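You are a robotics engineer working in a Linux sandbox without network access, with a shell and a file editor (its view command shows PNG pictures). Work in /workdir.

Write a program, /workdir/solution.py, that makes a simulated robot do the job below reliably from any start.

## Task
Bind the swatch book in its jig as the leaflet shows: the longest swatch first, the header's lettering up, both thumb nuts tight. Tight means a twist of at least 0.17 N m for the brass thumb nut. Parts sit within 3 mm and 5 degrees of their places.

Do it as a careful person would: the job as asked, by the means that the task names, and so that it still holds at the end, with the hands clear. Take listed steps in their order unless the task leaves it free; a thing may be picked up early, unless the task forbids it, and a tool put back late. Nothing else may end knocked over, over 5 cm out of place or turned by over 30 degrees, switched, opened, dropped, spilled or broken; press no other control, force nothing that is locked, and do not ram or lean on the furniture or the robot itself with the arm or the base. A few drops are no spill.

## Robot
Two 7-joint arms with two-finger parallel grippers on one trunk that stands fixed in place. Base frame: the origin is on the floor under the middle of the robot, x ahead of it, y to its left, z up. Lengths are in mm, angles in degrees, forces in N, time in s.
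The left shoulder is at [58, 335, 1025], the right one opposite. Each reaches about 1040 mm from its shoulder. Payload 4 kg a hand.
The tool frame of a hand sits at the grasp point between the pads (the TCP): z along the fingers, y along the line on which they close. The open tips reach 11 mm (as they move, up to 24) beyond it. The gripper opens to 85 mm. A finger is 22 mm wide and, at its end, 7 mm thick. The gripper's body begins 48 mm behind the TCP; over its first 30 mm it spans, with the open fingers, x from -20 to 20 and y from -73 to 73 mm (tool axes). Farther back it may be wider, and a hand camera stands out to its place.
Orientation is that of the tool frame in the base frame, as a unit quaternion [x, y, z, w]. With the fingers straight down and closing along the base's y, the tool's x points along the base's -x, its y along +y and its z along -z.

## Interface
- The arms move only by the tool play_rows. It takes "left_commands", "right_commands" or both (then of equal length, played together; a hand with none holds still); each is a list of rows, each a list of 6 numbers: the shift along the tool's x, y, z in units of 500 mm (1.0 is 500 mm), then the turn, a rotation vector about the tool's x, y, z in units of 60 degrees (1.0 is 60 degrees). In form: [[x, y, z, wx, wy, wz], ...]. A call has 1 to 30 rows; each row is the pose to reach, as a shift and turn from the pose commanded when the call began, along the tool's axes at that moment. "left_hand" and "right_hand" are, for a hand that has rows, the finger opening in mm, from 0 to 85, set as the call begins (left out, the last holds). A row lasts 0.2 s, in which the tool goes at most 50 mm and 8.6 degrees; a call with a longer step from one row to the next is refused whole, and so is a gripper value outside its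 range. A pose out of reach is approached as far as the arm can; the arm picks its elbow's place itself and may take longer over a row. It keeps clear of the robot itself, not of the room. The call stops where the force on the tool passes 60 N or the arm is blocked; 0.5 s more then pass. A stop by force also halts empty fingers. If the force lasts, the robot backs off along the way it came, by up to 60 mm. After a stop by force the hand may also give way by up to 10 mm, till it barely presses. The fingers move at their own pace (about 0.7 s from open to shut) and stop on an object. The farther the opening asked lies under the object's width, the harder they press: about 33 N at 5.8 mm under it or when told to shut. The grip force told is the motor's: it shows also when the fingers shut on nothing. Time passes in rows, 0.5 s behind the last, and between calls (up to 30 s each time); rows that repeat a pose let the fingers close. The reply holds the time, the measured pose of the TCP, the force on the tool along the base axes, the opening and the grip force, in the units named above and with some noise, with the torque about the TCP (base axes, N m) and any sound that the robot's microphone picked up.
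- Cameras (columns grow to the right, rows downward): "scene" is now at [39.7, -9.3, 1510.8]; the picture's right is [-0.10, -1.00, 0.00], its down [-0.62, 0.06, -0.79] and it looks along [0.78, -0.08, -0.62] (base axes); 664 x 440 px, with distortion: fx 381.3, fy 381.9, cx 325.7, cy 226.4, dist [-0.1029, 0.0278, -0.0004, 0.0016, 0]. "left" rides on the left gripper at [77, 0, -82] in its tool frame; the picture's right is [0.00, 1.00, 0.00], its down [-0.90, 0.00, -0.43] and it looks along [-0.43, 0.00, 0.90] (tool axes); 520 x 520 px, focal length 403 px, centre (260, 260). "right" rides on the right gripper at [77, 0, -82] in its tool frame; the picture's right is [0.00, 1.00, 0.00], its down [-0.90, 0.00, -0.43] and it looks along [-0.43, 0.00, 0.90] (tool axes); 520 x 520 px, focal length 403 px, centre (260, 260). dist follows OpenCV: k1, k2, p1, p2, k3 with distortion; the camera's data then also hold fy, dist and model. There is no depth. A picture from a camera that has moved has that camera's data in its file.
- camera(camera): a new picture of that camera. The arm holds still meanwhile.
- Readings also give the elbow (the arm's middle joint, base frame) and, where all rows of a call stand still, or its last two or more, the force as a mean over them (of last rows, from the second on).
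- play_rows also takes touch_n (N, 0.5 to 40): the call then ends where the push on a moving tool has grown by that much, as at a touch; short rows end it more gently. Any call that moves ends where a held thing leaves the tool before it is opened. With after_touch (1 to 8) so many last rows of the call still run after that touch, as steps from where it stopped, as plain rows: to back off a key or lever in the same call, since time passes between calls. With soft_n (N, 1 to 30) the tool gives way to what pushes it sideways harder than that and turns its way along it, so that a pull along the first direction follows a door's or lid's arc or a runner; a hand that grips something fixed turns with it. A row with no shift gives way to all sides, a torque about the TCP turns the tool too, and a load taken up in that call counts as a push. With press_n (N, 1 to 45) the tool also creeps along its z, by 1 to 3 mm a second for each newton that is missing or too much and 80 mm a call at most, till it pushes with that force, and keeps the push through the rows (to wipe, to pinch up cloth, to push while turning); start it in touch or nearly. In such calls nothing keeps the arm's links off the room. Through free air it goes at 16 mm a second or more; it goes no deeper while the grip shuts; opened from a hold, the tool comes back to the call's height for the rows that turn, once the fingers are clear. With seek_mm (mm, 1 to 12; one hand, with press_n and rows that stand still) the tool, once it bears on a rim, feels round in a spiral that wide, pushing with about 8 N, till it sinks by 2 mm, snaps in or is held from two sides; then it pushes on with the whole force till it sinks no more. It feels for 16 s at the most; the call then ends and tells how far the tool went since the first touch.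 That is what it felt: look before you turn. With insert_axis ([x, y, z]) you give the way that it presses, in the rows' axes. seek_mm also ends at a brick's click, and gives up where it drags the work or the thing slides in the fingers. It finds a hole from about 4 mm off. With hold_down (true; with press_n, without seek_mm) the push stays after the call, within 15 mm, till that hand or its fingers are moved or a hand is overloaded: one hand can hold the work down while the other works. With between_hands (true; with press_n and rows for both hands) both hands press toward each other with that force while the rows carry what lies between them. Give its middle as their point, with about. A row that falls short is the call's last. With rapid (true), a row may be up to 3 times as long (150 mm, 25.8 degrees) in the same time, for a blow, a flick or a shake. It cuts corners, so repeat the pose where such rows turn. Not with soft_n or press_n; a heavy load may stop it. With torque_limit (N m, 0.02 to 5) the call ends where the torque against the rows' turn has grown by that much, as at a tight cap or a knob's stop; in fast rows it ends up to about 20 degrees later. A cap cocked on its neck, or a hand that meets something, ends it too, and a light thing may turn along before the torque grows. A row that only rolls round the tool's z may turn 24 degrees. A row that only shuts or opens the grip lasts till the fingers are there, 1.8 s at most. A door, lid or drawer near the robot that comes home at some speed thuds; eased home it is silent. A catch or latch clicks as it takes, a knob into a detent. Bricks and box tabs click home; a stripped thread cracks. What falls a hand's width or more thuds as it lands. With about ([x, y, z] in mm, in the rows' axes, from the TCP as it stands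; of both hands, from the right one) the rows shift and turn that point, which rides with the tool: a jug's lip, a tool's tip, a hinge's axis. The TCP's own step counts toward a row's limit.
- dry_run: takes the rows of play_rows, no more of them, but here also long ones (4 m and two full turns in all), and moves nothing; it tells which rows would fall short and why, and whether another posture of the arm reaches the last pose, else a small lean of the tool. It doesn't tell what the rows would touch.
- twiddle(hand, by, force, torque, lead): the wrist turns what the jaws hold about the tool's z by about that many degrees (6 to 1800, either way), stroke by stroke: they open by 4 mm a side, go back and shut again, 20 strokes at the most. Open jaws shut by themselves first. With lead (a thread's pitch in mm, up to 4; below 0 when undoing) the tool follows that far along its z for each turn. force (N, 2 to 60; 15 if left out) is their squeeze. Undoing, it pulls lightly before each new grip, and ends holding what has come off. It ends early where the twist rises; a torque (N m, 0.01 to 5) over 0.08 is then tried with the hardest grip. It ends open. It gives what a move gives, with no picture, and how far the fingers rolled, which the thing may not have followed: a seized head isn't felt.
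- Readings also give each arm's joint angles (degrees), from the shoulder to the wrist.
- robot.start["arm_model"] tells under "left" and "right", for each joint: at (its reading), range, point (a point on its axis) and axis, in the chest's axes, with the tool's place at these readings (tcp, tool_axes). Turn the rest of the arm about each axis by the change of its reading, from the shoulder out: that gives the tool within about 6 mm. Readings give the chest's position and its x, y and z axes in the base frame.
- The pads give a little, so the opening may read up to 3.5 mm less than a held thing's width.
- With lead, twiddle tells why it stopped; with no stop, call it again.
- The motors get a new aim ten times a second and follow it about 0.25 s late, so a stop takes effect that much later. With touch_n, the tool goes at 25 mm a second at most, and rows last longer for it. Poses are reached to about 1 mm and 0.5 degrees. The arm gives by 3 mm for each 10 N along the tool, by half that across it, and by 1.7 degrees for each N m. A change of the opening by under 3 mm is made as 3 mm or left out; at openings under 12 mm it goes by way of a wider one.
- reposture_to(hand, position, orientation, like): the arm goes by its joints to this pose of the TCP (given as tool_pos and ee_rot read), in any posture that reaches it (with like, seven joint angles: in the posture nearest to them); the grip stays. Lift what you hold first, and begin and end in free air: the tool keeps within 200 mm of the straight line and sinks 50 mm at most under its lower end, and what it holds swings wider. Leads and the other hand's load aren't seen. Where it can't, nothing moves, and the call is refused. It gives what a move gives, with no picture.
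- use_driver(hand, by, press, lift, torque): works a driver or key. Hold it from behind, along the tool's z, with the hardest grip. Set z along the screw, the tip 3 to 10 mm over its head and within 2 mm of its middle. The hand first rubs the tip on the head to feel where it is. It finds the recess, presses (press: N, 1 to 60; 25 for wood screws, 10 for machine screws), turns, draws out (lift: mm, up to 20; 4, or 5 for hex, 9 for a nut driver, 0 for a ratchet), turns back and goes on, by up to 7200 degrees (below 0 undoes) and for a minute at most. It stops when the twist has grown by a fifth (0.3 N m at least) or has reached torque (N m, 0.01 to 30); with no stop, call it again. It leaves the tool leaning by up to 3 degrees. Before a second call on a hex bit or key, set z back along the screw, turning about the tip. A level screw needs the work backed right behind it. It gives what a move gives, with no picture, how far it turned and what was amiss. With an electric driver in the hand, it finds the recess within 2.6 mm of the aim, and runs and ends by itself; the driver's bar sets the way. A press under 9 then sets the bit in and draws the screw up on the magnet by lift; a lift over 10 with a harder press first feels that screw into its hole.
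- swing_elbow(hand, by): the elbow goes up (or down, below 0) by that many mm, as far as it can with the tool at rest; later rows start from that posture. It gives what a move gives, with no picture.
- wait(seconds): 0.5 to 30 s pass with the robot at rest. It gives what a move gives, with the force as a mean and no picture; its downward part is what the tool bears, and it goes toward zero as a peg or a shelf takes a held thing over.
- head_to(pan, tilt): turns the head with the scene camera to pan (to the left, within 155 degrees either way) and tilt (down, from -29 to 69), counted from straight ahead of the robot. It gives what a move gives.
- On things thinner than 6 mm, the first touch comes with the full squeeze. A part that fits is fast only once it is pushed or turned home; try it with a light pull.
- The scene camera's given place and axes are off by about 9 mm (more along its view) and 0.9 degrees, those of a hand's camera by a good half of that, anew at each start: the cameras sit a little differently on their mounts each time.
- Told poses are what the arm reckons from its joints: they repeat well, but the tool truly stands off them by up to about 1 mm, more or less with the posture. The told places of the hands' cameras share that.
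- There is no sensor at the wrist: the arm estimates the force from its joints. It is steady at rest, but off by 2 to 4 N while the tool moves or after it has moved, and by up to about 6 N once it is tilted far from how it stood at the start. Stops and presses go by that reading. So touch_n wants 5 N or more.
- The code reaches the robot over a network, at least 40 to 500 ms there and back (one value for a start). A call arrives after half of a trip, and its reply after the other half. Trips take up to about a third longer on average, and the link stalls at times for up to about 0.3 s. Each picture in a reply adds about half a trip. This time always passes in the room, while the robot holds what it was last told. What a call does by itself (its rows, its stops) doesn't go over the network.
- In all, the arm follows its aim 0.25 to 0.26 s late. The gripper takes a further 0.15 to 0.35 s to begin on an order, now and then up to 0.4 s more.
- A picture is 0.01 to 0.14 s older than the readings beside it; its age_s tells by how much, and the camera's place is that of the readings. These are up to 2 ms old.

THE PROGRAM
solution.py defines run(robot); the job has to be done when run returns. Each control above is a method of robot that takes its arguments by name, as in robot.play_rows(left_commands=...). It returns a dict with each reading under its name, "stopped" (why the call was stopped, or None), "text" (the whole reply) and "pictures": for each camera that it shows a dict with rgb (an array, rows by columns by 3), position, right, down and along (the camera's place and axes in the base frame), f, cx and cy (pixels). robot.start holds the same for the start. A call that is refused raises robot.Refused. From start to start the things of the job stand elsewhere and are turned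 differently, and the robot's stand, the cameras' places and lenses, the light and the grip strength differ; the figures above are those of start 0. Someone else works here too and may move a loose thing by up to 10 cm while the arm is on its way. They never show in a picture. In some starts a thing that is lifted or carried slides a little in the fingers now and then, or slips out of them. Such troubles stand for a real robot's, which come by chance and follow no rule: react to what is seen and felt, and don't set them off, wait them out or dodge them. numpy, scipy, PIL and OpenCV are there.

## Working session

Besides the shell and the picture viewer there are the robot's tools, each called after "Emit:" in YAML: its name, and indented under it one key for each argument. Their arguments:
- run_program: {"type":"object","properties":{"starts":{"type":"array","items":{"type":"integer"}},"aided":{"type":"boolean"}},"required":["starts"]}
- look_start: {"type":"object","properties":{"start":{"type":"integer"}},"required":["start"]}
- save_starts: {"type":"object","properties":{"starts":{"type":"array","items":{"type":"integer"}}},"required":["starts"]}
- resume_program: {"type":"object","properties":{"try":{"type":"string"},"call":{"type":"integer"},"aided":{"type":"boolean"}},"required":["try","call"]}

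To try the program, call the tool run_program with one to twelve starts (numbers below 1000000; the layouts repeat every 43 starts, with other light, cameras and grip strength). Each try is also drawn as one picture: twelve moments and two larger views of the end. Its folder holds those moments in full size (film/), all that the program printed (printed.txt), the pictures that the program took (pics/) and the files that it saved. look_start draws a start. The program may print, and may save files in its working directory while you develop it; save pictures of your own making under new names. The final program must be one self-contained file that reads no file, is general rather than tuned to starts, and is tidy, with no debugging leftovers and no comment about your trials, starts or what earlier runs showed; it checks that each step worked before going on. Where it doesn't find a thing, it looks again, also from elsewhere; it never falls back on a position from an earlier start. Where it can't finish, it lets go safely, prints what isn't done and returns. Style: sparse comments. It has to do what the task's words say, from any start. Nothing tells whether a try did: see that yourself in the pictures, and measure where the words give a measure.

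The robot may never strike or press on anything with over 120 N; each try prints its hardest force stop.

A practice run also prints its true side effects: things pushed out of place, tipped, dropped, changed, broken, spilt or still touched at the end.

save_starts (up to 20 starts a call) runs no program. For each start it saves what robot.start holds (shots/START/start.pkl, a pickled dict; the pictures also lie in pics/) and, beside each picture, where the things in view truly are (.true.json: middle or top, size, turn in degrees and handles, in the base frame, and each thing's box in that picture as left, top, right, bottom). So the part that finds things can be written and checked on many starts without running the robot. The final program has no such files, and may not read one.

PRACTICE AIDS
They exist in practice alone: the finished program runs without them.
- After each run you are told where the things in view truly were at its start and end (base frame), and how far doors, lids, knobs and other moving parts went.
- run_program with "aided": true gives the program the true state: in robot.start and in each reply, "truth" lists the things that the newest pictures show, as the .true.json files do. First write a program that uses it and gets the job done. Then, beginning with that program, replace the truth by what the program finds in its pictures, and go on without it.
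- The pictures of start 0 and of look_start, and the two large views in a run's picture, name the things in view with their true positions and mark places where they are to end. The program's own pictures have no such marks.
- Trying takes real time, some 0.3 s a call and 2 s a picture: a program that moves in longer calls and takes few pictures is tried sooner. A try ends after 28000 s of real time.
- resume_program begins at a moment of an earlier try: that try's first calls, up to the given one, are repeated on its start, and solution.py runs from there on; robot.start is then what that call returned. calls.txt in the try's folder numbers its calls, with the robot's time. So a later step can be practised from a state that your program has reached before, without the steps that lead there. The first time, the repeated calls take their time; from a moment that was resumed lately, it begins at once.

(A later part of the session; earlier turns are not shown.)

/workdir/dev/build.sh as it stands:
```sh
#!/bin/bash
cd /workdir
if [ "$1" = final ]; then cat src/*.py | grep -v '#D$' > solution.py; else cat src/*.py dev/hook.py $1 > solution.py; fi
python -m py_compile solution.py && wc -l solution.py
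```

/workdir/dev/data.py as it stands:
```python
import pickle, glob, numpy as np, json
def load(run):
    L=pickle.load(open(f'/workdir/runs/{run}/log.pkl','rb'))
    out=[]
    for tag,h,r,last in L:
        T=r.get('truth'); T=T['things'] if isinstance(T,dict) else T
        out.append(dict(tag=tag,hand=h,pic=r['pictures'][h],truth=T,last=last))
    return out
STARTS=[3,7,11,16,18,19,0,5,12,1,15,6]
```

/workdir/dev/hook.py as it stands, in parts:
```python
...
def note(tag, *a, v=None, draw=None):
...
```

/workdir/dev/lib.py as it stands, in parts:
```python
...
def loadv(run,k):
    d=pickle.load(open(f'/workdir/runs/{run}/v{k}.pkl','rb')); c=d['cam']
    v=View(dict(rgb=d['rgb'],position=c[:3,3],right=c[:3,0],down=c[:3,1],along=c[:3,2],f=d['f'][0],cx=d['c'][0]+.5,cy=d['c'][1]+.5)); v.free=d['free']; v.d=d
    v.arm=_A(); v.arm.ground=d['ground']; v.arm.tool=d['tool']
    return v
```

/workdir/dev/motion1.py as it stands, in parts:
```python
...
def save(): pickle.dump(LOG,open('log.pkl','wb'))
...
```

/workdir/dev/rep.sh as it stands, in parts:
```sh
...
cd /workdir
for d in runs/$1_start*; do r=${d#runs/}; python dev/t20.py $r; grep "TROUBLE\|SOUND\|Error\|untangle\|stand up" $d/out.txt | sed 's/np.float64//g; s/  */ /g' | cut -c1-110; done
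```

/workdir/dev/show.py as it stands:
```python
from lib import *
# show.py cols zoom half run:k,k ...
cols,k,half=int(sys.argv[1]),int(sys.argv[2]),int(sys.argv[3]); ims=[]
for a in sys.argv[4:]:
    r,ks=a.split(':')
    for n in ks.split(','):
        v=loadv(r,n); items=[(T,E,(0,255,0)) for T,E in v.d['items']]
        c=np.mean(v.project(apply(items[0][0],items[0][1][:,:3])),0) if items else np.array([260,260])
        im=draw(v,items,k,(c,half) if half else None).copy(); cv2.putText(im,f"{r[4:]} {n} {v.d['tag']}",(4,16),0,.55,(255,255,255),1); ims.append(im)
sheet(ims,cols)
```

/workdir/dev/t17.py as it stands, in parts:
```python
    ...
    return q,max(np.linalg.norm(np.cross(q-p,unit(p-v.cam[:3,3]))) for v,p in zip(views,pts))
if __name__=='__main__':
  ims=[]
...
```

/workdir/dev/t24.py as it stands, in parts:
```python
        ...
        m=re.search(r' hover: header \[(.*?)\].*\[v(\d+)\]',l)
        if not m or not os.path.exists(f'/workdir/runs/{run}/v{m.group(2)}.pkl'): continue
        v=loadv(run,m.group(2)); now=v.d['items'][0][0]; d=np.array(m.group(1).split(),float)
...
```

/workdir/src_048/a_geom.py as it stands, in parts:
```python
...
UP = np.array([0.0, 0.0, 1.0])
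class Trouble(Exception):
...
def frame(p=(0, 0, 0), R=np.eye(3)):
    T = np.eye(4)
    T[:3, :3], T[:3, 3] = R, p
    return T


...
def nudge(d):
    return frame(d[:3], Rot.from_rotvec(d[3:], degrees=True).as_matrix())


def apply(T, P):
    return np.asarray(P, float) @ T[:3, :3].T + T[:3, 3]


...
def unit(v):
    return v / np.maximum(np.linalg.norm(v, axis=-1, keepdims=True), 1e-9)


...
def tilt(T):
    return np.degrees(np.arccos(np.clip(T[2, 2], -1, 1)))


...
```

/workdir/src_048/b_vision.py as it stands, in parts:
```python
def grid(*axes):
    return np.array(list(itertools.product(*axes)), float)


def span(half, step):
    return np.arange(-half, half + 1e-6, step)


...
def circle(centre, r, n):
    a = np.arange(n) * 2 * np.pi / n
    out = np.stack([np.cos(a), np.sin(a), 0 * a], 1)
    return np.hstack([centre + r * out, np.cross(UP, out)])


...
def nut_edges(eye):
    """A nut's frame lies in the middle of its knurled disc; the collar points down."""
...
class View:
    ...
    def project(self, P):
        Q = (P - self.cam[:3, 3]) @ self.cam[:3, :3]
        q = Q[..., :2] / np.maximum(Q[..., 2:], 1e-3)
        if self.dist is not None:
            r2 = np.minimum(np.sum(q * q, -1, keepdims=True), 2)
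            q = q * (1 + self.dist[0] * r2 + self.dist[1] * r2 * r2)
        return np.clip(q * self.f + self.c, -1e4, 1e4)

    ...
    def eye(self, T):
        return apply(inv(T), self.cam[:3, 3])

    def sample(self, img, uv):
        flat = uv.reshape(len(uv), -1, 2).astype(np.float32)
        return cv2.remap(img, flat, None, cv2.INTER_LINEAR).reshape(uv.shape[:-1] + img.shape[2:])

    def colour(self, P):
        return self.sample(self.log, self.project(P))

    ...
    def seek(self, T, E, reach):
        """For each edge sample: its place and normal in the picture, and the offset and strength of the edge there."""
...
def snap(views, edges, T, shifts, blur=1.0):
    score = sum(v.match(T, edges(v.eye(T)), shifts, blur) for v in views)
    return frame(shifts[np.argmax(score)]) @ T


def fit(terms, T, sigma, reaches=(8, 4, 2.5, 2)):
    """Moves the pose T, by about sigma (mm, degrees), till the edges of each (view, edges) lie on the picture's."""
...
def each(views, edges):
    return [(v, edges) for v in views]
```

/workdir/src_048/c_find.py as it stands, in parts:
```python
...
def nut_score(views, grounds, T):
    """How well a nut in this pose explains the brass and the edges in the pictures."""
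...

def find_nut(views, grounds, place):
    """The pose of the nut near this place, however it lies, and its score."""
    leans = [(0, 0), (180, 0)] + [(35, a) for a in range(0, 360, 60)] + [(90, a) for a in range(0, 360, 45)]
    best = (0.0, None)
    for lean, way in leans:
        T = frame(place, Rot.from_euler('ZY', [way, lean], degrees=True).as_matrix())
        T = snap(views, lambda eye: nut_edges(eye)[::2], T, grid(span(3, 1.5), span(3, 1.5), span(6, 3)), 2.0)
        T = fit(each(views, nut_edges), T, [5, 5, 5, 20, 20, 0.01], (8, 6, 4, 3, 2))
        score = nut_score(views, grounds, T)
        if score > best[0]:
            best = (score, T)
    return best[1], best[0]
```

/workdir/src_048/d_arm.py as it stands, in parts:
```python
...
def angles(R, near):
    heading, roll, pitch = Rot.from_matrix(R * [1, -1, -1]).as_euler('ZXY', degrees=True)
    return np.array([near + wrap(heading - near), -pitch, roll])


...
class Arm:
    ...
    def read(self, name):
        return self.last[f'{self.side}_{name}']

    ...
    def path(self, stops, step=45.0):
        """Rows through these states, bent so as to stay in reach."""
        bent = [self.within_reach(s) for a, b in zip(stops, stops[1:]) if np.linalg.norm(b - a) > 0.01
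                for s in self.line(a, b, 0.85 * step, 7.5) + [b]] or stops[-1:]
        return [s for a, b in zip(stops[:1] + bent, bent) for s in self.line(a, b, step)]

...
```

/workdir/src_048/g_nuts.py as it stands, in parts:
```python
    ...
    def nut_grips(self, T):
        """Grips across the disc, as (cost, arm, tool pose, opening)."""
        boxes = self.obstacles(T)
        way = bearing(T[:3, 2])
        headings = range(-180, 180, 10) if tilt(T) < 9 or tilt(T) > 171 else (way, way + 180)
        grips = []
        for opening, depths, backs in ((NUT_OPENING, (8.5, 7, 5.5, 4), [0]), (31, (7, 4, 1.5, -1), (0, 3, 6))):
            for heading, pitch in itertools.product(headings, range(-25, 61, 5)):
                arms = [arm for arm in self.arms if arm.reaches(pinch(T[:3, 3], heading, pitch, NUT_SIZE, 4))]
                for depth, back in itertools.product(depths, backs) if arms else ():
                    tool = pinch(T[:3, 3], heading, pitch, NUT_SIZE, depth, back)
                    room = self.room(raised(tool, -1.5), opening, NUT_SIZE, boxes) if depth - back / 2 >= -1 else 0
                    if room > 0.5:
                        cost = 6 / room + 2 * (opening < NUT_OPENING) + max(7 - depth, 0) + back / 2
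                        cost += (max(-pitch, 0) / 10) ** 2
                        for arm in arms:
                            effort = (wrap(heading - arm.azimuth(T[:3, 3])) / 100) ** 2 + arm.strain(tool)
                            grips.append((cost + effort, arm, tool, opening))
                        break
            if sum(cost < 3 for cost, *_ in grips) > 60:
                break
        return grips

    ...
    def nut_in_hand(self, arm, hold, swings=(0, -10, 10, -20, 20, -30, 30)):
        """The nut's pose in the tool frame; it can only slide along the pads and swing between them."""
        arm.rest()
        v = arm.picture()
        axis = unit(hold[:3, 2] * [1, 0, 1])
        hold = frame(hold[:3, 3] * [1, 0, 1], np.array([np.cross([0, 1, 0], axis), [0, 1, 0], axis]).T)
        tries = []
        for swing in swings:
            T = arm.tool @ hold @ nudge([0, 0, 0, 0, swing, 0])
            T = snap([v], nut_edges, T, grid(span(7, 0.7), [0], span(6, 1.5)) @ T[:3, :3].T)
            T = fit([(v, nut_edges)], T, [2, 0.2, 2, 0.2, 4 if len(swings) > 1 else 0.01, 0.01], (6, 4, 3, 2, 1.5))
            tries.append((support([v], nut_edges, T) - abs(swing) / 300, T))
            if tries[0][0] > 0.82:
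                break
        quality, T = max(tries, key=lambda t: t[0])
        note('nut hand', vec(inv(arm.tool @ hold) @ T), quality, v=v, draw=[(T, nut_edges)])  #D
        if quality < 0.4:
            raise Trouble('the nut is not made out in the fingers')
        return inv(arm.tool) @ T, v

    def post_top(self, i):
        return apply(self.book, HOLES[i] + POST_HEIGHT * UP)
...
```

```bash
cd /workdir; sed 's/np.float64//g; s/  */ /g' runs/049_start470/out.txt | cut -c1-250; sed -n 45,70p runs/049_start470/calls.txt; ls runs/049_start470/pics | tr '\n' ' '; echo; ls runs/048_start31/pics | grep png | tr '\n' ' '; echo;  ls runs/048_start40/pics | grep png | tr '\n' ' '
```

```text
3 t10 swing: right 27.63 21.31 [44.3, 20.6, 74.9, 91.7, -20.0, 83.1, -148.0]
4 t12 swung: [152.0, -288.0, 1433.0] [28.7, 13.3, 48.2, 91.3, -10.0, 79.8, -159.5] [ 0.1 -0.2 -0.2 0.11 -0. -0. ] head pan, tilt: [-14.8, 50.7]
7 t19 SOUND key: taken 
10 t28 SOUND key: left_mean force [2.12, 1.04, 0.21]
10 t28 SOUND key: right_mean force [-0.13, 0.7, -1.18]
39 t60 back: 0.89 0.96
43 t66 posts: [-1.34 -0.62 1.47 0. -0. 0.31] 760.54 0.81 [v1]
43 t66 survey: [ 648.36 -180.36 752.54 0. 0. 89.99] [ 679.54 -103.6 760.54 0. 0. 90.37] {91: ([ 568.52, -130.76, 768.64, 0. , -0. , 90.05]), 155: ([680.61, 4.85, 765.38, -0. , 0. , -0.04]), 225: ([716.4 , 94.71, 766.12, 0. , 0. , 0.01]), 190: ([ 697.
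47 t75 pair: [ 465.54 -250.64 750.54] [ 465.01 -250.73 745.16] 175.22 0.62 740.54 [v2]
47 t75 pair: [ 465.54 -250.64 750.54] [ 465.01 -250.73 745.16] 175.22 0.62 740.54 [v3]
50 t85 SOUND key: every row is in reach 
50 t85 dry: every row is in reach
54 t93 nut hover: [-0.7 0.56 -0.22] 0.66 [v4]
57 t98 TROUBLE: the fingers did not get it
68 t116 pair: [ 656.67 -530.44 750.54] [ 656.49 -530.89 751.04] 28.57 0.78 740.54 [v5]
68 t116 pair: [ 656.67 -530.44 750.54] [ 656.49 -530.89 751.04] 28.57 0.78 740.54 [v6]
45 71.7 s camera
46 74.7 s play_rows
47 74.8 s camera
48 82.3 s play_rows
49 85.0 s play_rows
50 85.1 s dry_run
51 87.9 s play_rows
52 90.7 s play_rows
53 93.2 s play_rows
54 93.3 s camera
55 94.6 s play_rows
56 96.4 s play_rows
57 97.5 s play_rows
58 98.6 s wait
59 99.8 s play_rows
60 100.8 s play_rows
61 102.1 s play_rows
62 103.2 s wait
63 106.8 s play_rows
64 110.3 s play_rows
65 112.7 s play_rows
66 112.7 s camera
67 115.8 s play_rows
68 115.8 s camera
000_left.json 000_left.png 000_right.json 000_right.png 000_scene.json 000_scene.png 009_scene.json 009_scene.png 016_left.json 016_left.png 019_left.json 019_left.png 020_left.json 020_left.png 022_left.json 022_left.png 031_right.json 031_right.png 035_right.json 035_right.png 036_right.json 036_right.png 038_right.json 038_right.png 040_right.json 040_right.png 043_right.json 043_right.png 045_right.json 045_right.png 047_right.json 047_right.png 050_right.json 050_right.png 052_right.json 052_right.png 055_right.json 055_right.png 057_right.json 057_right.png 067_left.json 067_left.png 082_right.json 082_right.png 084_right.json 084_right.png 
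000_left.png 000_right.png 000_scene.png 010_scene.png 015_left.png 019_left.png 020_left.png 022_left.png 024_left.png 027_left.png 036_right.png 039_right.png 040_right.png 043_right.png 045_right.png 047_right.png 053_left.png 055_left.png 059_left.png 084_right.png 100_left.png 102_left.png 105_left.png 107_left.png 113_right.png 115_right.png 117_right.png 120_right.png 124_left.png 126_left.png 128_left.png 130_left.png 136_right.png 138_right.png 141_right.png 143_right.png 146_left.png 149_left.png 151_left.png 153_left.png 155_left.png 157_left.png 159_left.png 162_left.png 164_left.png 166_left.png 168_left.png 170_left.png 172_left.png 175_left.png 177_left.png 184_right.png 186_right.png 188_right.png 190_right.png 192_right.png 195_right.png 197_right.png 199_right.png 201_right.png 203_right.png 205_right.png 207_right.png 212_right.png 221_right.png 224_right.png 229_right.png 236_right.png 240_right.png 250_right.png 253_right.png 266_right.png 272_right.png 277_right.png 289_right.png 293_right.png 298_right.png 304_right.png 308_right.png 319_right.png 322_right.png 328_right.png 334_right.png 340_left.png 349_left.png 352_left.png 365_left.png 371_left.png 373_left.png 375_left.png 377_left.png 379_left.png 385_right.png 387_right.png 389_right.png 391_right.png 400_left.png 417_right.png 419_right.png 427_left.png 436_left.png 439_left.png 442_left.png 475_left.png 636_left.png 646_left.png 652_right.png 654_right.png 661_left.png 669_left.png 672_left.png 675_left.png 713_left.png 726_left.png 739_left.png 752_left.png 766_left.png 779_left.png 792_left.png 806_left.png 819_left.png 
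000_left.png 000_right.png 000_scene.png 011_scene.png 018_left.png 021_left.png 022_left.png 025_left.png 034_right.png 038_right.png 039_right.png 041_right.png 044_right.png 046_right.png 049_right.png 051_right.png 054_right.png 056_right.png 062_right.png 076_right.png 079_right.png 093_right.png 100_right.png 105_right.png 116_right.png 119_right.png 133_right.png 140_right.png 146_right.png 164_left.png 166_left.png 172_right.png 174_right.png 176_right.png 179_right.png 181_right.png 183_right.png 188_right.png 202_left.png 204_left.png 210_right.png 212_right.png 214_right.png 217_right.png 219_right.png 221_right.png 225_right.png 237_right.png 240_right.png 245_right.png 251_right.png 256_right.png 266_right.png 269_right.png 281_right.png 287_right.png 290_right.png 299_right.png 302_right.png 314_right.png 321_right.png 323_right.png 325_right.png 333_left.png 343_left.png 346_left.png 349_left.png 391_right.png 406_right.png 419_right.png 432_right.png 445_right.png 458_right.png 471_right.png 484_right.png 497_right.png 
```

```bash
cd /workdir/dev; python show.py 4 3 60 049_start470:2,3,4 049_start599:4 049_start642:2,3,4,5 049_start465:2,3,4,5
```

```text
(no output)
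```

View /tmp/m.png

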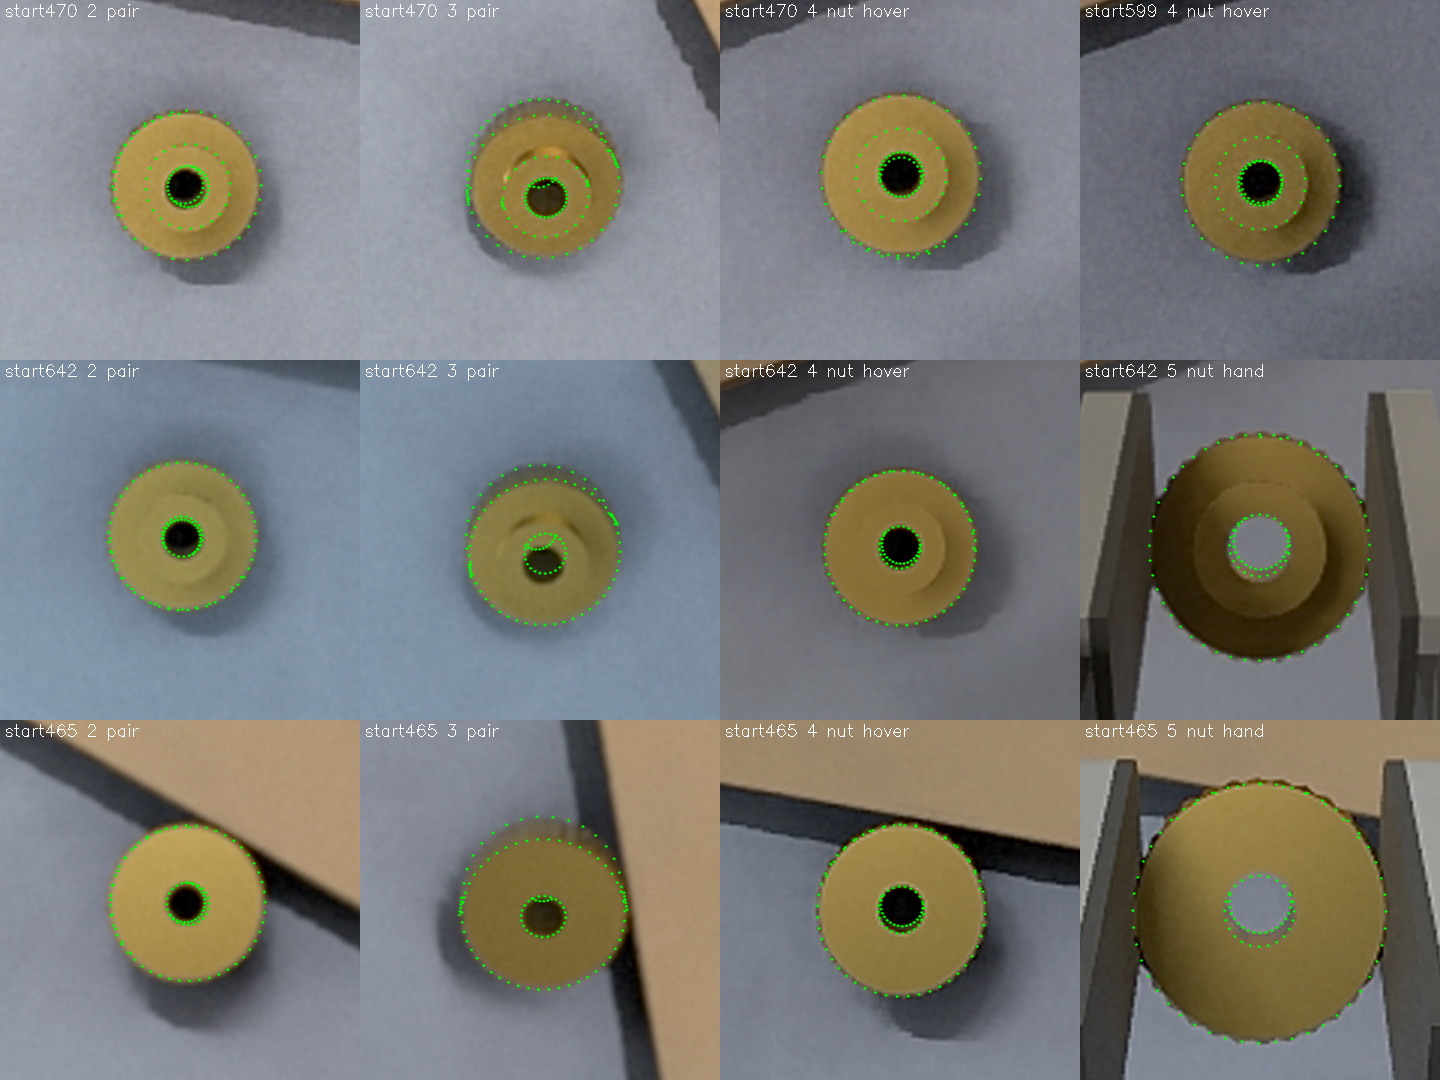

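```bash
cd /workdir; cat > dev/x_look.py <<'E'
def _run(robot):
    r=robot.wait(seconds=0.5); note('pose',r['left_tool_pos'],angles(Rot.from_quat(r['left_ee_rot']).as_matrix(),0),r['left_width'],r['left_contact_force'])
    def nuts():
        robot.camera(camera='left'); note('nuts',[t['centre'] for t in robot.truth or [] if 'brass' in t['name']])
    nuts()
    for w in (30,18):
        r=robot.play_rows(left_commands=[[0]*6],left_hand=w); note('w',r['left_width'],r['left_finger_force'],r['left_contact_force']); nuts()
E
dev/build.sh dev/x_look.py
```

```text
1706 solution.py
```

Emit:
resume_program:
  try: "049_start470"
  call: 56
  aided: true

```text
start 470: the program ran to its end; ended at 100 s after 6 calls; force stops 0; side effects: none; picture: runs/050_start470/film.png
truly, at the start (base frame, mm): blue linen swatch middle [650.0, 95.0, 763.0], turned 180.0 degrees; cream linen swatch middle [650.0, -365.0, 763.0], turned 180.0 degrees; red linen swatch middle [650.0, 5.0, 763.0], turned 180.0 degrees; yellow linen swatch middle [650.0, -455.0, 763.0], turned 180.0 degrees; walnut header middle [570.0, -130.0, 764.0], turned -90.0 degrees; brass thumb nut middle [466.0, -250.0, 747.0], turned -33.0 degrees; brass thumb nut middle [657.0, -530.0, 750.0], turned 7.0 degrees; binding jig middle [650.0, -180.0, 750.0], turned -90.0 degrees; swatch book back middle [680.0, -180.0, 778.0], turned -90.0 degrees
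truly, at the end (base frame, mm): blue linen swatch middle [650.0, 95.0, 763.0], turned 180.0 degrees; cream linen swatch middle [650.0, -365.0, 763.0], turned 180.0 degrees; red linen swatch middle [650.0, 5.0, 763.0], turned 180.0 degrees; yellow linen swatch middle [650.0, -455.0, 763.0], turned 180.0 degrees; walnut header middle [570.0, -130.0, 764.0], turned -90.0 degrees; brass thumb nut middle [657.0, -530.0, 750.0], turned 7.0 degrees; binding jig middle [650.0, -180.0, 750.0], turned -90.0 degrees; swatch book back middle [680.0, -180.0, 778.0], turned -90.0 degrees
```

```bash
cd /workdir; cat runs/050_start470/out.txt; ls runs/050_start470/pics; python - <<'E'
from PIL import Image
import glob
fs=sorted(glob.glob('/workdir/runs/050_start470/pics/*left.png'))[-3:]
fs=['/workdir/runs/049_start470/pics/067_left.png']+fs
W=Image.new('RGB',(520*len(fs),520))
for i,f in enumerate(fs): W.paste(Image.open(f),(520*i,0))
W.save('/tmp/m.png')
E
```

```text
1 t97 SOUND key: left_mean force [-0.45, -0.44, 2.91]
1 t97 SOUND key: right_mean force [0.31, 1.19, -0.02]
1 t97 pose: [459.5, -248.4, 769.5] [-20.07  35.36  -0.01] 30.90 [-0.4, -0.3, 2.9]
2 t97 SOUND key: taken 
2 t97 nuts: [[435.0, -196.0, 747.0], [657.0, -530.0, 750.0]]
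3 t98 w: 30.90 0.00 [-0.5, -0.4, 2.9]
4 t98 nuts: [[435.0, -196.0, 747.0], [657.0, -530.0, 750.0]]
5 t100 w: 18.00 0.00 [-0.5, -0.4, 2.9]
6 t100 nuts: [[435.0, -196.0, 747.0], [657.0, -530.0, 750.0]]
072_left.json
072_left.png
075_left.json
075_left.png
077_left.json
077_left.png
```

View /tmp/m.png

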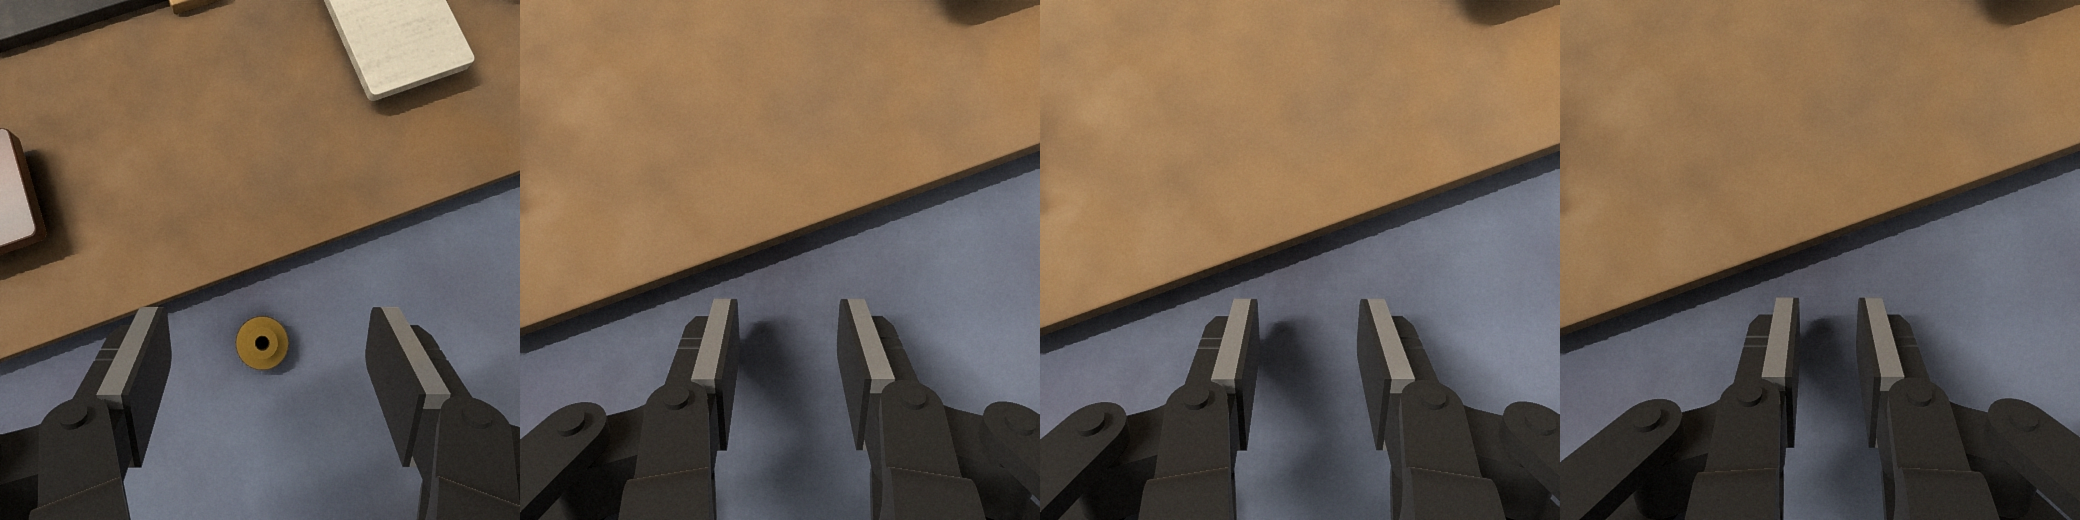

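Emit:
resume_program:
  try: "049_start470"
  call: 55
  aided: true

```text
start 470: the program ran to its end; ended at 98 s after 6 calls; force stops 0; side effects: none; picture: runs/051_start470/film.png
truly, at the start (base frame, mm): blue linen swatch middle [650.0, 95.0, 763.0], turned 180.0 degrees; cream linen swatch middle [650.0, -365.0, 763.0], turned 180.0 degrees; red linen swatch middle [650.0, 5.0, 763.0], turned 180.0 degrees; yellow linen swatch middle [650.0, -455.0, 763.0], turned 180.0 degrees; walnut header middle [570.0, -130.0, 764.0], turned -90.0 degrees; brass thumb nut middle [466.0, -250.0, 747.0], turned -33.0 degrees; brass thumb nut middle [657.0, -530.0, 750.0], turned 7.0 degrees; binding jig middle [650.0, -180.0, 750.0], turned -90.0 degrees; swatch book back middle [680.0, -180.0, 778.0], turned -90.0 degrees
truly, at the end (base frame, mm): blue linen swatch middle [650.0, 95.0, 763.0], turned 180.0 degrees; cream linen swatch middle [650.0, -365.0, 763.0], turned 180.0 degrees; red linen swatch middle [650.0, 5.0, 763.0], turned 180.0 degrees; yellow linen swatch middle [650.0, -455.0, 763.0], turned 180.0 degrees; walnut header middle [570.0, -130.0, 764.0], turned -90.0 degrees; brass thumb nut middle [657.0, -530.0, 750.0], turned 7.0 degrees; binding jig middle [650.0, -180.0, 750.0], turned -90.0 degrees; swatch book back middle [680.0, -180.0, 778.0], turned -90.0 degrees
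```

```bash
cd /workdir; cat runs/051_start470/out.txt
```

```text
1 t96 SOUND key: left_mean force [-0.11, 0.28, 2.64]
1 t96 SOUND key: right_mean force [0.33, 1.15, -0.04]
1 t96 pose: [458.9, -248.2, 786.0] [-20.17  34.75  -0.08] 30.90 [0.0, 0.3, 2.6]
2 t96 SOUND key: taken 
2 t96 nuts: [[435.0, -196.0, 747.0], [657.0, -530.0, 750.0]]
3 t97 w: 30.90 0.00 [-0.1, 0.3, 2.4]
4 t97 nuts: [[435.0, -196.0, 747.0], [657.0, -530.0, 750.0]]
5 t98 w: 18.00 0.00 [-0.1, 0.2, 2.7]
6 t98 nuts: [[435.0, -196.0, 747.0], [657.0, -530.0, 750.0]]
```

```bash
cd /workdir/dev; cat > t26.py <<'E'
from lib import *
import re,os
def ring(v,T):
    side=np.sign(v.eye(T)[2])
    grey=cv2.GaussianBlur(np.log(v.rgb.mean(2)+8),(0,0),0.7)
    c=side*9*UP; best=0
    U=circle(0*UP,1,48)[:,:3]
    for d in grid(span(0.8,0.4),span(0.8,0.4),[0]):
        a,b,e,f=(v.sample(grey,v.project(apply(T,c+d+r*U))) for r in (5.2,6.3,7.4,8.5))
        s=(e-b)-((b-a)+(f-e))/2
        s=np.convolve(np.r_[s,s[:4]],np.ones(5)/5,'valid')
        best=max(best,np.mean(abs(s)))
    return best
def ring2(v,T):
    side=np.sign(v.eye(T)[2]); E=circle(side*9*UP,6.9,48)
    _,_,off,st=v.seek(T,E,2)
    return np.mean(np.sort(st*(abs(off)<1.5))[-16:])
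if __name__=='__main__':
  rows=[]
  for f in sorted(glob.glob('/workdir/runs/0[2-4]*/out.txt')):
    run=f.split('/')[-2]
    for l in open(f):
        m=re.search(r' (nut|pair|nut hover|nut hand): .*\[v(\d+)\]',l)
        if not m or not os.path.exists(f'/workdir/runs/{run}/v{m.group(2)}.pkl'): continue
        try: v=loadv(run,m.group(2))
        except KeyError: continue
        if not v.d['items']: continue
        T=v.d['items'][0][0]; e=v.eye(T); ang=np.degrees(np.arccos(abs(unit(e)[2])))
        sc=nut_score([v],[v.arm.ground],T)
        if ang>45 or sc<0.3: continue
        invd=(run.startswith('049') and run[-3:] not in('465','448') and T[2,3]<747 or run.startswith('049') and run[-3:] not in('465','448') and m.group(1)=='nut hand') or e[2]<0
        rows.append((m.group(1),invd,ring(v,T),ring2(v,T),ang,run,m.group(2),sc))
  pickle.dump(rows,open('/tmp/rows.pkl','wb'))
  for tag in ('nut','pair','nut hover','nut hand'):
    for i in (0,1):
        R=[r for r in rows if r[0]==tag and r[1]==i]
        if not R: continue
        R.sort(key=lambda r:r[2]*(1 if i else -1))
        print(tag,i,len(R),np.percentile([r[2] for r in R],[0,10,50,90,100]).round(3).tolist(),np.percentile([r[3] for r in R],[0,10,50,90,100]).round(3).tolist())
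        for r in R[:6]: print('     ',f'{r[2]:.3f} {r[3]:.3f} {r[4]:.0f} {r[7]:.2f}',r[5],r[6])
E
python t26.py
```

```text
nut 0 96 [0.007, 0.068, 0.098, 0.127, 0.155] [0.007, 0.01, 0.015, 0.035, 0.344]
      0.155 0.015 24 0.73 043_start26 33
      0.147 0.295 42 0.76 042_start59 32
      0.138 0.023 23 0.79 039_start48 33
      0.135 0.014 24 0.81 043_start24 44
      0.135 0.012 22 0.68 033_start8 41
      0.134 0.012 24 0.88 033_start2 32
nut 1 1 [0.351, 0.351, 0.351, 0.351, 0.351] [0.437, 0.437, 0.437, 0.437, 0.437]
      0.351 0.437 22 0.76 033_start8 37
pair 0 13 [0.01, 0.026, 0.102, 0.152, 0.239] [0.011, 0.015, 0.022, 0.183, 0.317]
      0.239 0.185 35 0.81 049_start599 5
      0.159 0.317 43 0.78 049_start470 6
      0.126 0.022 30 0.78 049_start470 5
      0.113 0.152 43 0.72 049_start556 7
      0.104 0.011 30 0.59 049_start556 6
      0.102 0.101 43 0.73 049_start513 7
pair 1 20 [0.079, 0.09, 0.12, 0.165, 0.205] [0.111, 0.126, 0.188, 0.279, 0.325]
      0.079 0.122 1 0.83 049_start642 2
      0.080 0.127 4 0.71 049_start556 2
      0.091 0.192 1 0.74 049_start547 4
      0.094 0.140 6 0.52 049_start513 2
      0.104 0.141 20 0.68 049_start547 5
      0.105 0.194 3 0.60 049_start470 2
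nut hover 0 99 [0.004, 0.005, 0.009, 0.017, 0.147] [0.008, 0.011, 0.016, 0.028, 0.321]
      0.147 0.321 45 0.82 043_start27 42
      0.104 0.028 23 0.75 039_start54 43
      0.102 0.031 19 0.77 042_start59 33
      0.099 0.035 18 0.75 043_start30 43
      0.092 0.015 16 0.81 043_start20 50
      0.060 0.016 15 0.80 043_start25 33
nut hover 1 11 [0.106, 0.11, 0.137, 0.179, 0.201] [0.162, 0.184, 0.24, 0.3, 0.328]
      0.106 0.197 2 0.80 049_start642 4
      0.110 0.184 6 0.70 049_start633 6
      0.116 0.200 3 0.73 049_start547 6
      0.128 0.162 3 0.81 049_start556 4
      0.132 0.240 4 0.72 049_start513 4
      0.137 0.253 3 0.66 049_start470 4
nut hand 0 276 [0.005, 0.009, 0.019, 0.032, 0.094] [0.015, 0.024, 0.032, 0.048, 0.068]
      0.094 0.037 18 0.80 039_start54 48
      0.045 0.041 10 0.74 043_start30 48
      0.043 0.057 4 0.86 043_start24 46
      0.042 0.046 9 0.89 025_start45 38
      0.040 0.068 4 0.76 043_start24 47
      0.039 0.064 4 0.88 033_start0 38
nut hand 1 8 [0.148, 0.165, 0.203, 0.411, 0.451] [0.11, 0.113, 0.166, 0.339, 0.363]
      0.148 0.126 2 0.84 049_start590 7
      0.172 0.114 6 0.78 049_start461 7
      0.193 0.163 5 0.85 049_start547 7
      0.202 0.110 7 0.78 049_start633 7
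      0.204 0.168 7 0.83 049_start504 7
      0.370 0.328 2 0.79 049_start642 5
```

```bash
cd /workdir/dev; cat > t27.py <<'E'
from lib import *
rows=pickle.load(open('/tmp/rows.pkl','rb'))
def st(v,T,r,z,n=16,reach=2):
    side=np.sign(v.eye(T)[2]); E=circle(side*z*UP,r,48)
    _,_,off,s=v.seek(T,E,reach)
    return np.mean(np.sort(s*(abs(off)<reach-.5))[-n:])
def second(v,T,n=16):
    side=np.sign(v.eye(T)[2]); U=circle(0*UP,1,48)[:,:3]
    R=np.arange(5.0,9.01,0.25)
    g=v.colour(apply(T,side*9*UP+R[:,None,None]*U)).mean(2)
    d=g[4:]-g[:-4]
    d=abs(d-np.median(d,0))
    return np.mean(np.sort(d[3:10].max(0))[-n:])
F=dict(a=lambda v,T:st(v,T,6.9,9),b=lambda v,T:st(v,T,6.9,9)-st(v,T,9.7,5),c=lambda v,T:st(v,T,6.9,9,24),d=lambda v,T:st(v,T,6.9,9,16,3),e=lambda v,T:st(v,T,6.9,9,24,3),f=second,g=lambda v,T:st(v,T,6.9,9,24,3)-st(v,T,9.7,5,24,3))
res={}
for tag,i,_,_,ang,run,k,sc in rows:
    if ang>28: continue
    v=loadv(run,k); T=v.d['items'][0][0]
    for n,f in F.items(): res.setdefault((n,tag=='nut hand',i),[]).append(f(v,T))
for k in sorted(res): print(k,len(res[k]),np.percentile(res[k],[0,10,50,90,99,100]).round(3).tolist())
E
python t27.py
```

```text
('a', False, np.False_) 192 [0.007, 0.011, 0.016, 0.029, 0.038, 0.043]
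('a', False, np.True_) 32 [0.111, 0.14, 0.199, 0.3, 0.403, 0.437]
('a', True, np.False_) 276 [0.015, 0.024, 0.032, 0.048, 0.062, 0.068]
('a', True, True) 8 [0.11, 0.113, 0.166, 0.339, 0.361, 0.363]
('b', False, np.False_) 192 [-0.013, -0.003, 0.0, 0.004, 0.013, 0.022]
('b', False, np.True_) 32 [0.079, 0.098, 0.164, 0.245, 0.358, 0.398]
('b', True, np.False_) 276 [-0.045, -0.022, -0.0, 0.012, 0.025, 0.029]
('b', True, True) 8 [0.076, 0.078, 0.128, 0.276, 0.303, 0.306]
('c', False, np.False_) 192 [0.007, 0.009, 0.014, 0.026, 0.033, 0.039]
('c', False, np.True_) 32 [0.086, 0.12, 0.16, 0.219, 0.316, 0.343]
('c', True, np.False_) 276 [0.013, 0.019, 0.027, 0.038, 0.049, 0.053]
('c', True, True) 8 [0.103, 0.107, 0.147, 0.276, 0.292, 0.294]
('d', False, np.False_) 192 [0.009, 0.012, 0.018, 0.033, 0.04, 0.046]
('d', False, np.True_) 32 [0.122, 0.143, 0.199, 0.3, 0.403, 0.437]
('d', True, np.False_) 276 [0.02, 0.027, 0.038, 0.059, 0.081, 0.086]
('d', True, True) 8 [0.11, 0.113, 0.166, 0.339, 0.361, 0.363]
('e', False, np.False_) 192 [0.008, 0.011, 0.016, 0.03, 0.036, 0.042]
('e', False, np.True_) 32 [0.11, 0.125, 0.161, 0.219, 0.318, 0.346]
('e', True, np.False_) 276 [0.018, 0.024, 0.032, 0.047, 0.064, 0.069]
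('e', True, True) 8 [0.103, 0.107, 0.147, 0.276, 0.292, 0.294]
('f', False, np.False_) 192 [0.006, 0.01, 0.017, 0.038, 0.053, 0.072]
('f', False, np.True_) 32 [0.079, 0.123, 0.168, 0.271, 0.416, 0.458]
('f', True, np.False_) 276 [0.017, 0.028, 0.054, 0.108, 0.137, 0.161]
('f', True, True) 8 [0.217, 0.23, 0.3, 0.62, 0.666, 0.672]
('g', False, np.False_) 192 [-0.008, -0.003, 0.0, 0.003, 0.008, 0.012]
('g', False, np.True_) 32 [0.073, 0.082, 0.117, 0.171, 0.271, 0.302]
('g', True, np.False_) 276 [-0.034, -0.016, 0.0, 0.013, 0.027, 0.031]
('g', True, True) 8 [0.068, 0.071, 0.111, 0.219, 0.24, 0.242]
```

```bash
cd /workdir; cat dev/sub.py; python - <<'E'
import sys; sys.path.insert(0,'dev')
from sub import *
s=open('src/c_find.py').read()
i=s.index('def find_nut(')
s=s[:i]+'''def wrong_face(v, T):
    """Whether a look down the bore shows the collar's edge where the nut's plain face should be, or the reverse."""
    def ring(r, z):
        _, _, off, strength = v.seek(T, circle(np.sign(along) * z * UP, r, 48), 2)
        return np.mean(np.sort(strength * (abs(off) < 1.5))[-16:])

    along = unit(v.eye(T))[2]
    return abs(along) > 0.88 and (ring(6.9, 9) - ring(9.7, 5) > 0.05) != (along < 0)


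def find_nut(views, grounds, place):
    """The pose of the nut near this place, however it lies, and its score."""
    def scored(T):
        T = fit(each(views, nut_edges), T, [5, 5, 5, 20, 20, 0.01], (8, 6, 4, 3, 2))
        return T, nut_score(views, grounds, T)

    tries = []
    for lean, step in ((0, 360), (180, 360), (35, 60), (90, 45)):
        for way in range(0, 360, step):
            T = frame(place, Rot.from_euler('ZY', [way, lean], degrees=True).as_matrix())
            shifts = grid(span(3, 1.5), span(3, 1.5), span(6, 3))
            tries.append(scored(snap(views, lambda eye: nut_edges(eye)[::2], T, shifts, 2.0)))
    best = max(tries, key=lambda t: t[1])
    ways = best, scored(best[0] @ nudge([0, 0, 0, 180, 0, 0]))
    return max(ways, key=lambda t: t[1] - 0.3 * any(wrong_face(v, t[0]) for v in views))
'''
open('src/c_find.py','w').write(s)
s=open('src/g_nuts.py').read()
s=s.replace("""            raise Trouble('the nut is not made out in the fingers')
""","""            raise Trouble('the nut is not made out in the fingers')
        if wrong_face(v, T):
            raise Trouble('the nut is upside down')
""")
s=s.replace("(8.5, 7, 5.5, 4), [0])","(8.5, 7, 5.5, 4, 2.5), [0])")
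open('src/g_nuts.py','w').write(s)
E
cd dev; cat > t28.py <<'E'
from lib import *
import re
for f in sorted(glob.glob('/workdir/runs/049*/out.txt')):
    run=f.split('/')[-2]; L=[l for l in open(f) if ' pair: ' in l]
    for a,b in zip(L[::2],L[1::2]):
        vs=[loadv(run,re.search(r'\[v(\d+)\]',l).group(1)) for l in (a,b)]
        place=np.array(re.search(r'pair: \[(.*?)\]',a).group(1).split(),float)
        T,s=find_nut(vs,[v.arm.ground for v in vs],place)
        F=fit(each(vs,nut_edges),T@nudge([0,0,0,180,0,0]),[5,5,5,20,20,.01],(8,6,4,3,2))
        print(run,T[:3,3],f'{tilt(T):.0f} {s:.2f}',[bool(wrong_face(v,T)) for v in vs],'| other',f'{tilt(F):.0f} {nut_score(vs,[v.arm.ground for v in vs],F):.2f}',[bool(wrong_face(v,F)) for v in vs])
E
python t28.py
```

```text
def sub(path, a, b):
    path='/workdir/src/'+path
    s=open(path).read(); assert s.count(a)==1, (path,s.count(a),a); open(path,'w').write(s.replace(a,b))
def between(path, a, b, new):
    """replace from the start of a up to (not including) b"""
    path='/workdir/src/'+path
    s=open(path).read(); i=s.index(a); j=s.index(b,i) if b else len(s); open(path,'w').write(s[:i]+new+s[j:])
049_start448 [ 483.02 -186.82  752.22] 88 0.67 [False, False] | other 94 0.40 [False, False]
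049_start448 [ 599.8  -386.64  752.11] 89 0.68 [False, False] | other 91 0.46 [False, False]
049_start461 [589.53 -64.47 753.22] 57 0.60 [False, False] | other 122 0.41 [False, False]
049_start461 [ 568.43 -125.64  745.02] 180 0.70 [False, False] | other 0 0.69 [True, True]
049_start465 [487.41 -93.54 750.12] 1 0.79 [False, False] | other 174 0.55 [True, True]
049_start465 [ 609.49 -184.52  762.69] 2 0.71 [False, False] | other 178 0.49 [True, True]
049_start470 [ 465.   -250.72  745.19] 175 0.62 [False, False] | other 6 0.61 [True, True]
049_start470 [ 656.52 -530.89  751.13] 28 0.79 [False, False] | other 151 0.47 [False, False]
049_start504 [590.   -64.84 752.48] 57 0.61 [False, False] | other 122 0.42 [False, False]
049_start504 [ 568.67 -125.71  743.95] 180 0.69 [False, False] | other 2 0.68 [True, True]
049_start513 [ 466.01 -250.41  745.39] 180 0.61 [False, False] | other 2 0.61 [True, True]
049_start513 [ 656.62 -530.54  750.68] 29 0.75 [False, False] | other 150 0.43 [False, False]
049_start547 [589.65 -64.09 752.49] 57 0.57 [False, False] | other 122 0.37 [False, False]
049_start547 [ 568.58 -125.41  743.76] 179 0.71 [False, False] | other 1 0.70 [True, True]
049_start556 [ 465.32 -250.43  744.32] 178 0.70 [False, False] | other 5 0.66 [True, True]
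049_start556 [ 656.38 -531.05  750.84] 28 0.65 [False, False] | other 151 0.37 [False, False]
049_start590 [589.58 -63.59 754.05] 57 0.63 [False, False] | other 122 0.41 [False, False]
049_start590 [ 568.6  -124.91  745.47] 180 0.69 [False, False] | other 2 0.67 [True, True]
049_start599 [ 465.11 -250.33  745.11] 176 0.69 [False, False] | other 7 0.62 [True, True]
049_start599 [ 656.68 -530.58  751.15] 33 0.83 [False, False] | other 150 0.48 [False, False]
049_start633 [589.6  -64.16 752.94] 57 0.51 [False, False] | other 122 0.35 [False, False]
049_start633 [ 568.7  -125.43  744.95] 180 0.70 [False, False] | other 1 0.66 [True, True]
049_start642 [ 465.65 -250.32  743.48] 179 0.67 [False, False] | other 3 0.64 [True, True]
049_start642 [ 656.94 -530.57  751.25] 28 0.73 [False, False] | other 150 0.45 [False, False]
```

```bash
cd /workdir; dev/build.sh
```

```text
1713 solution.py
```

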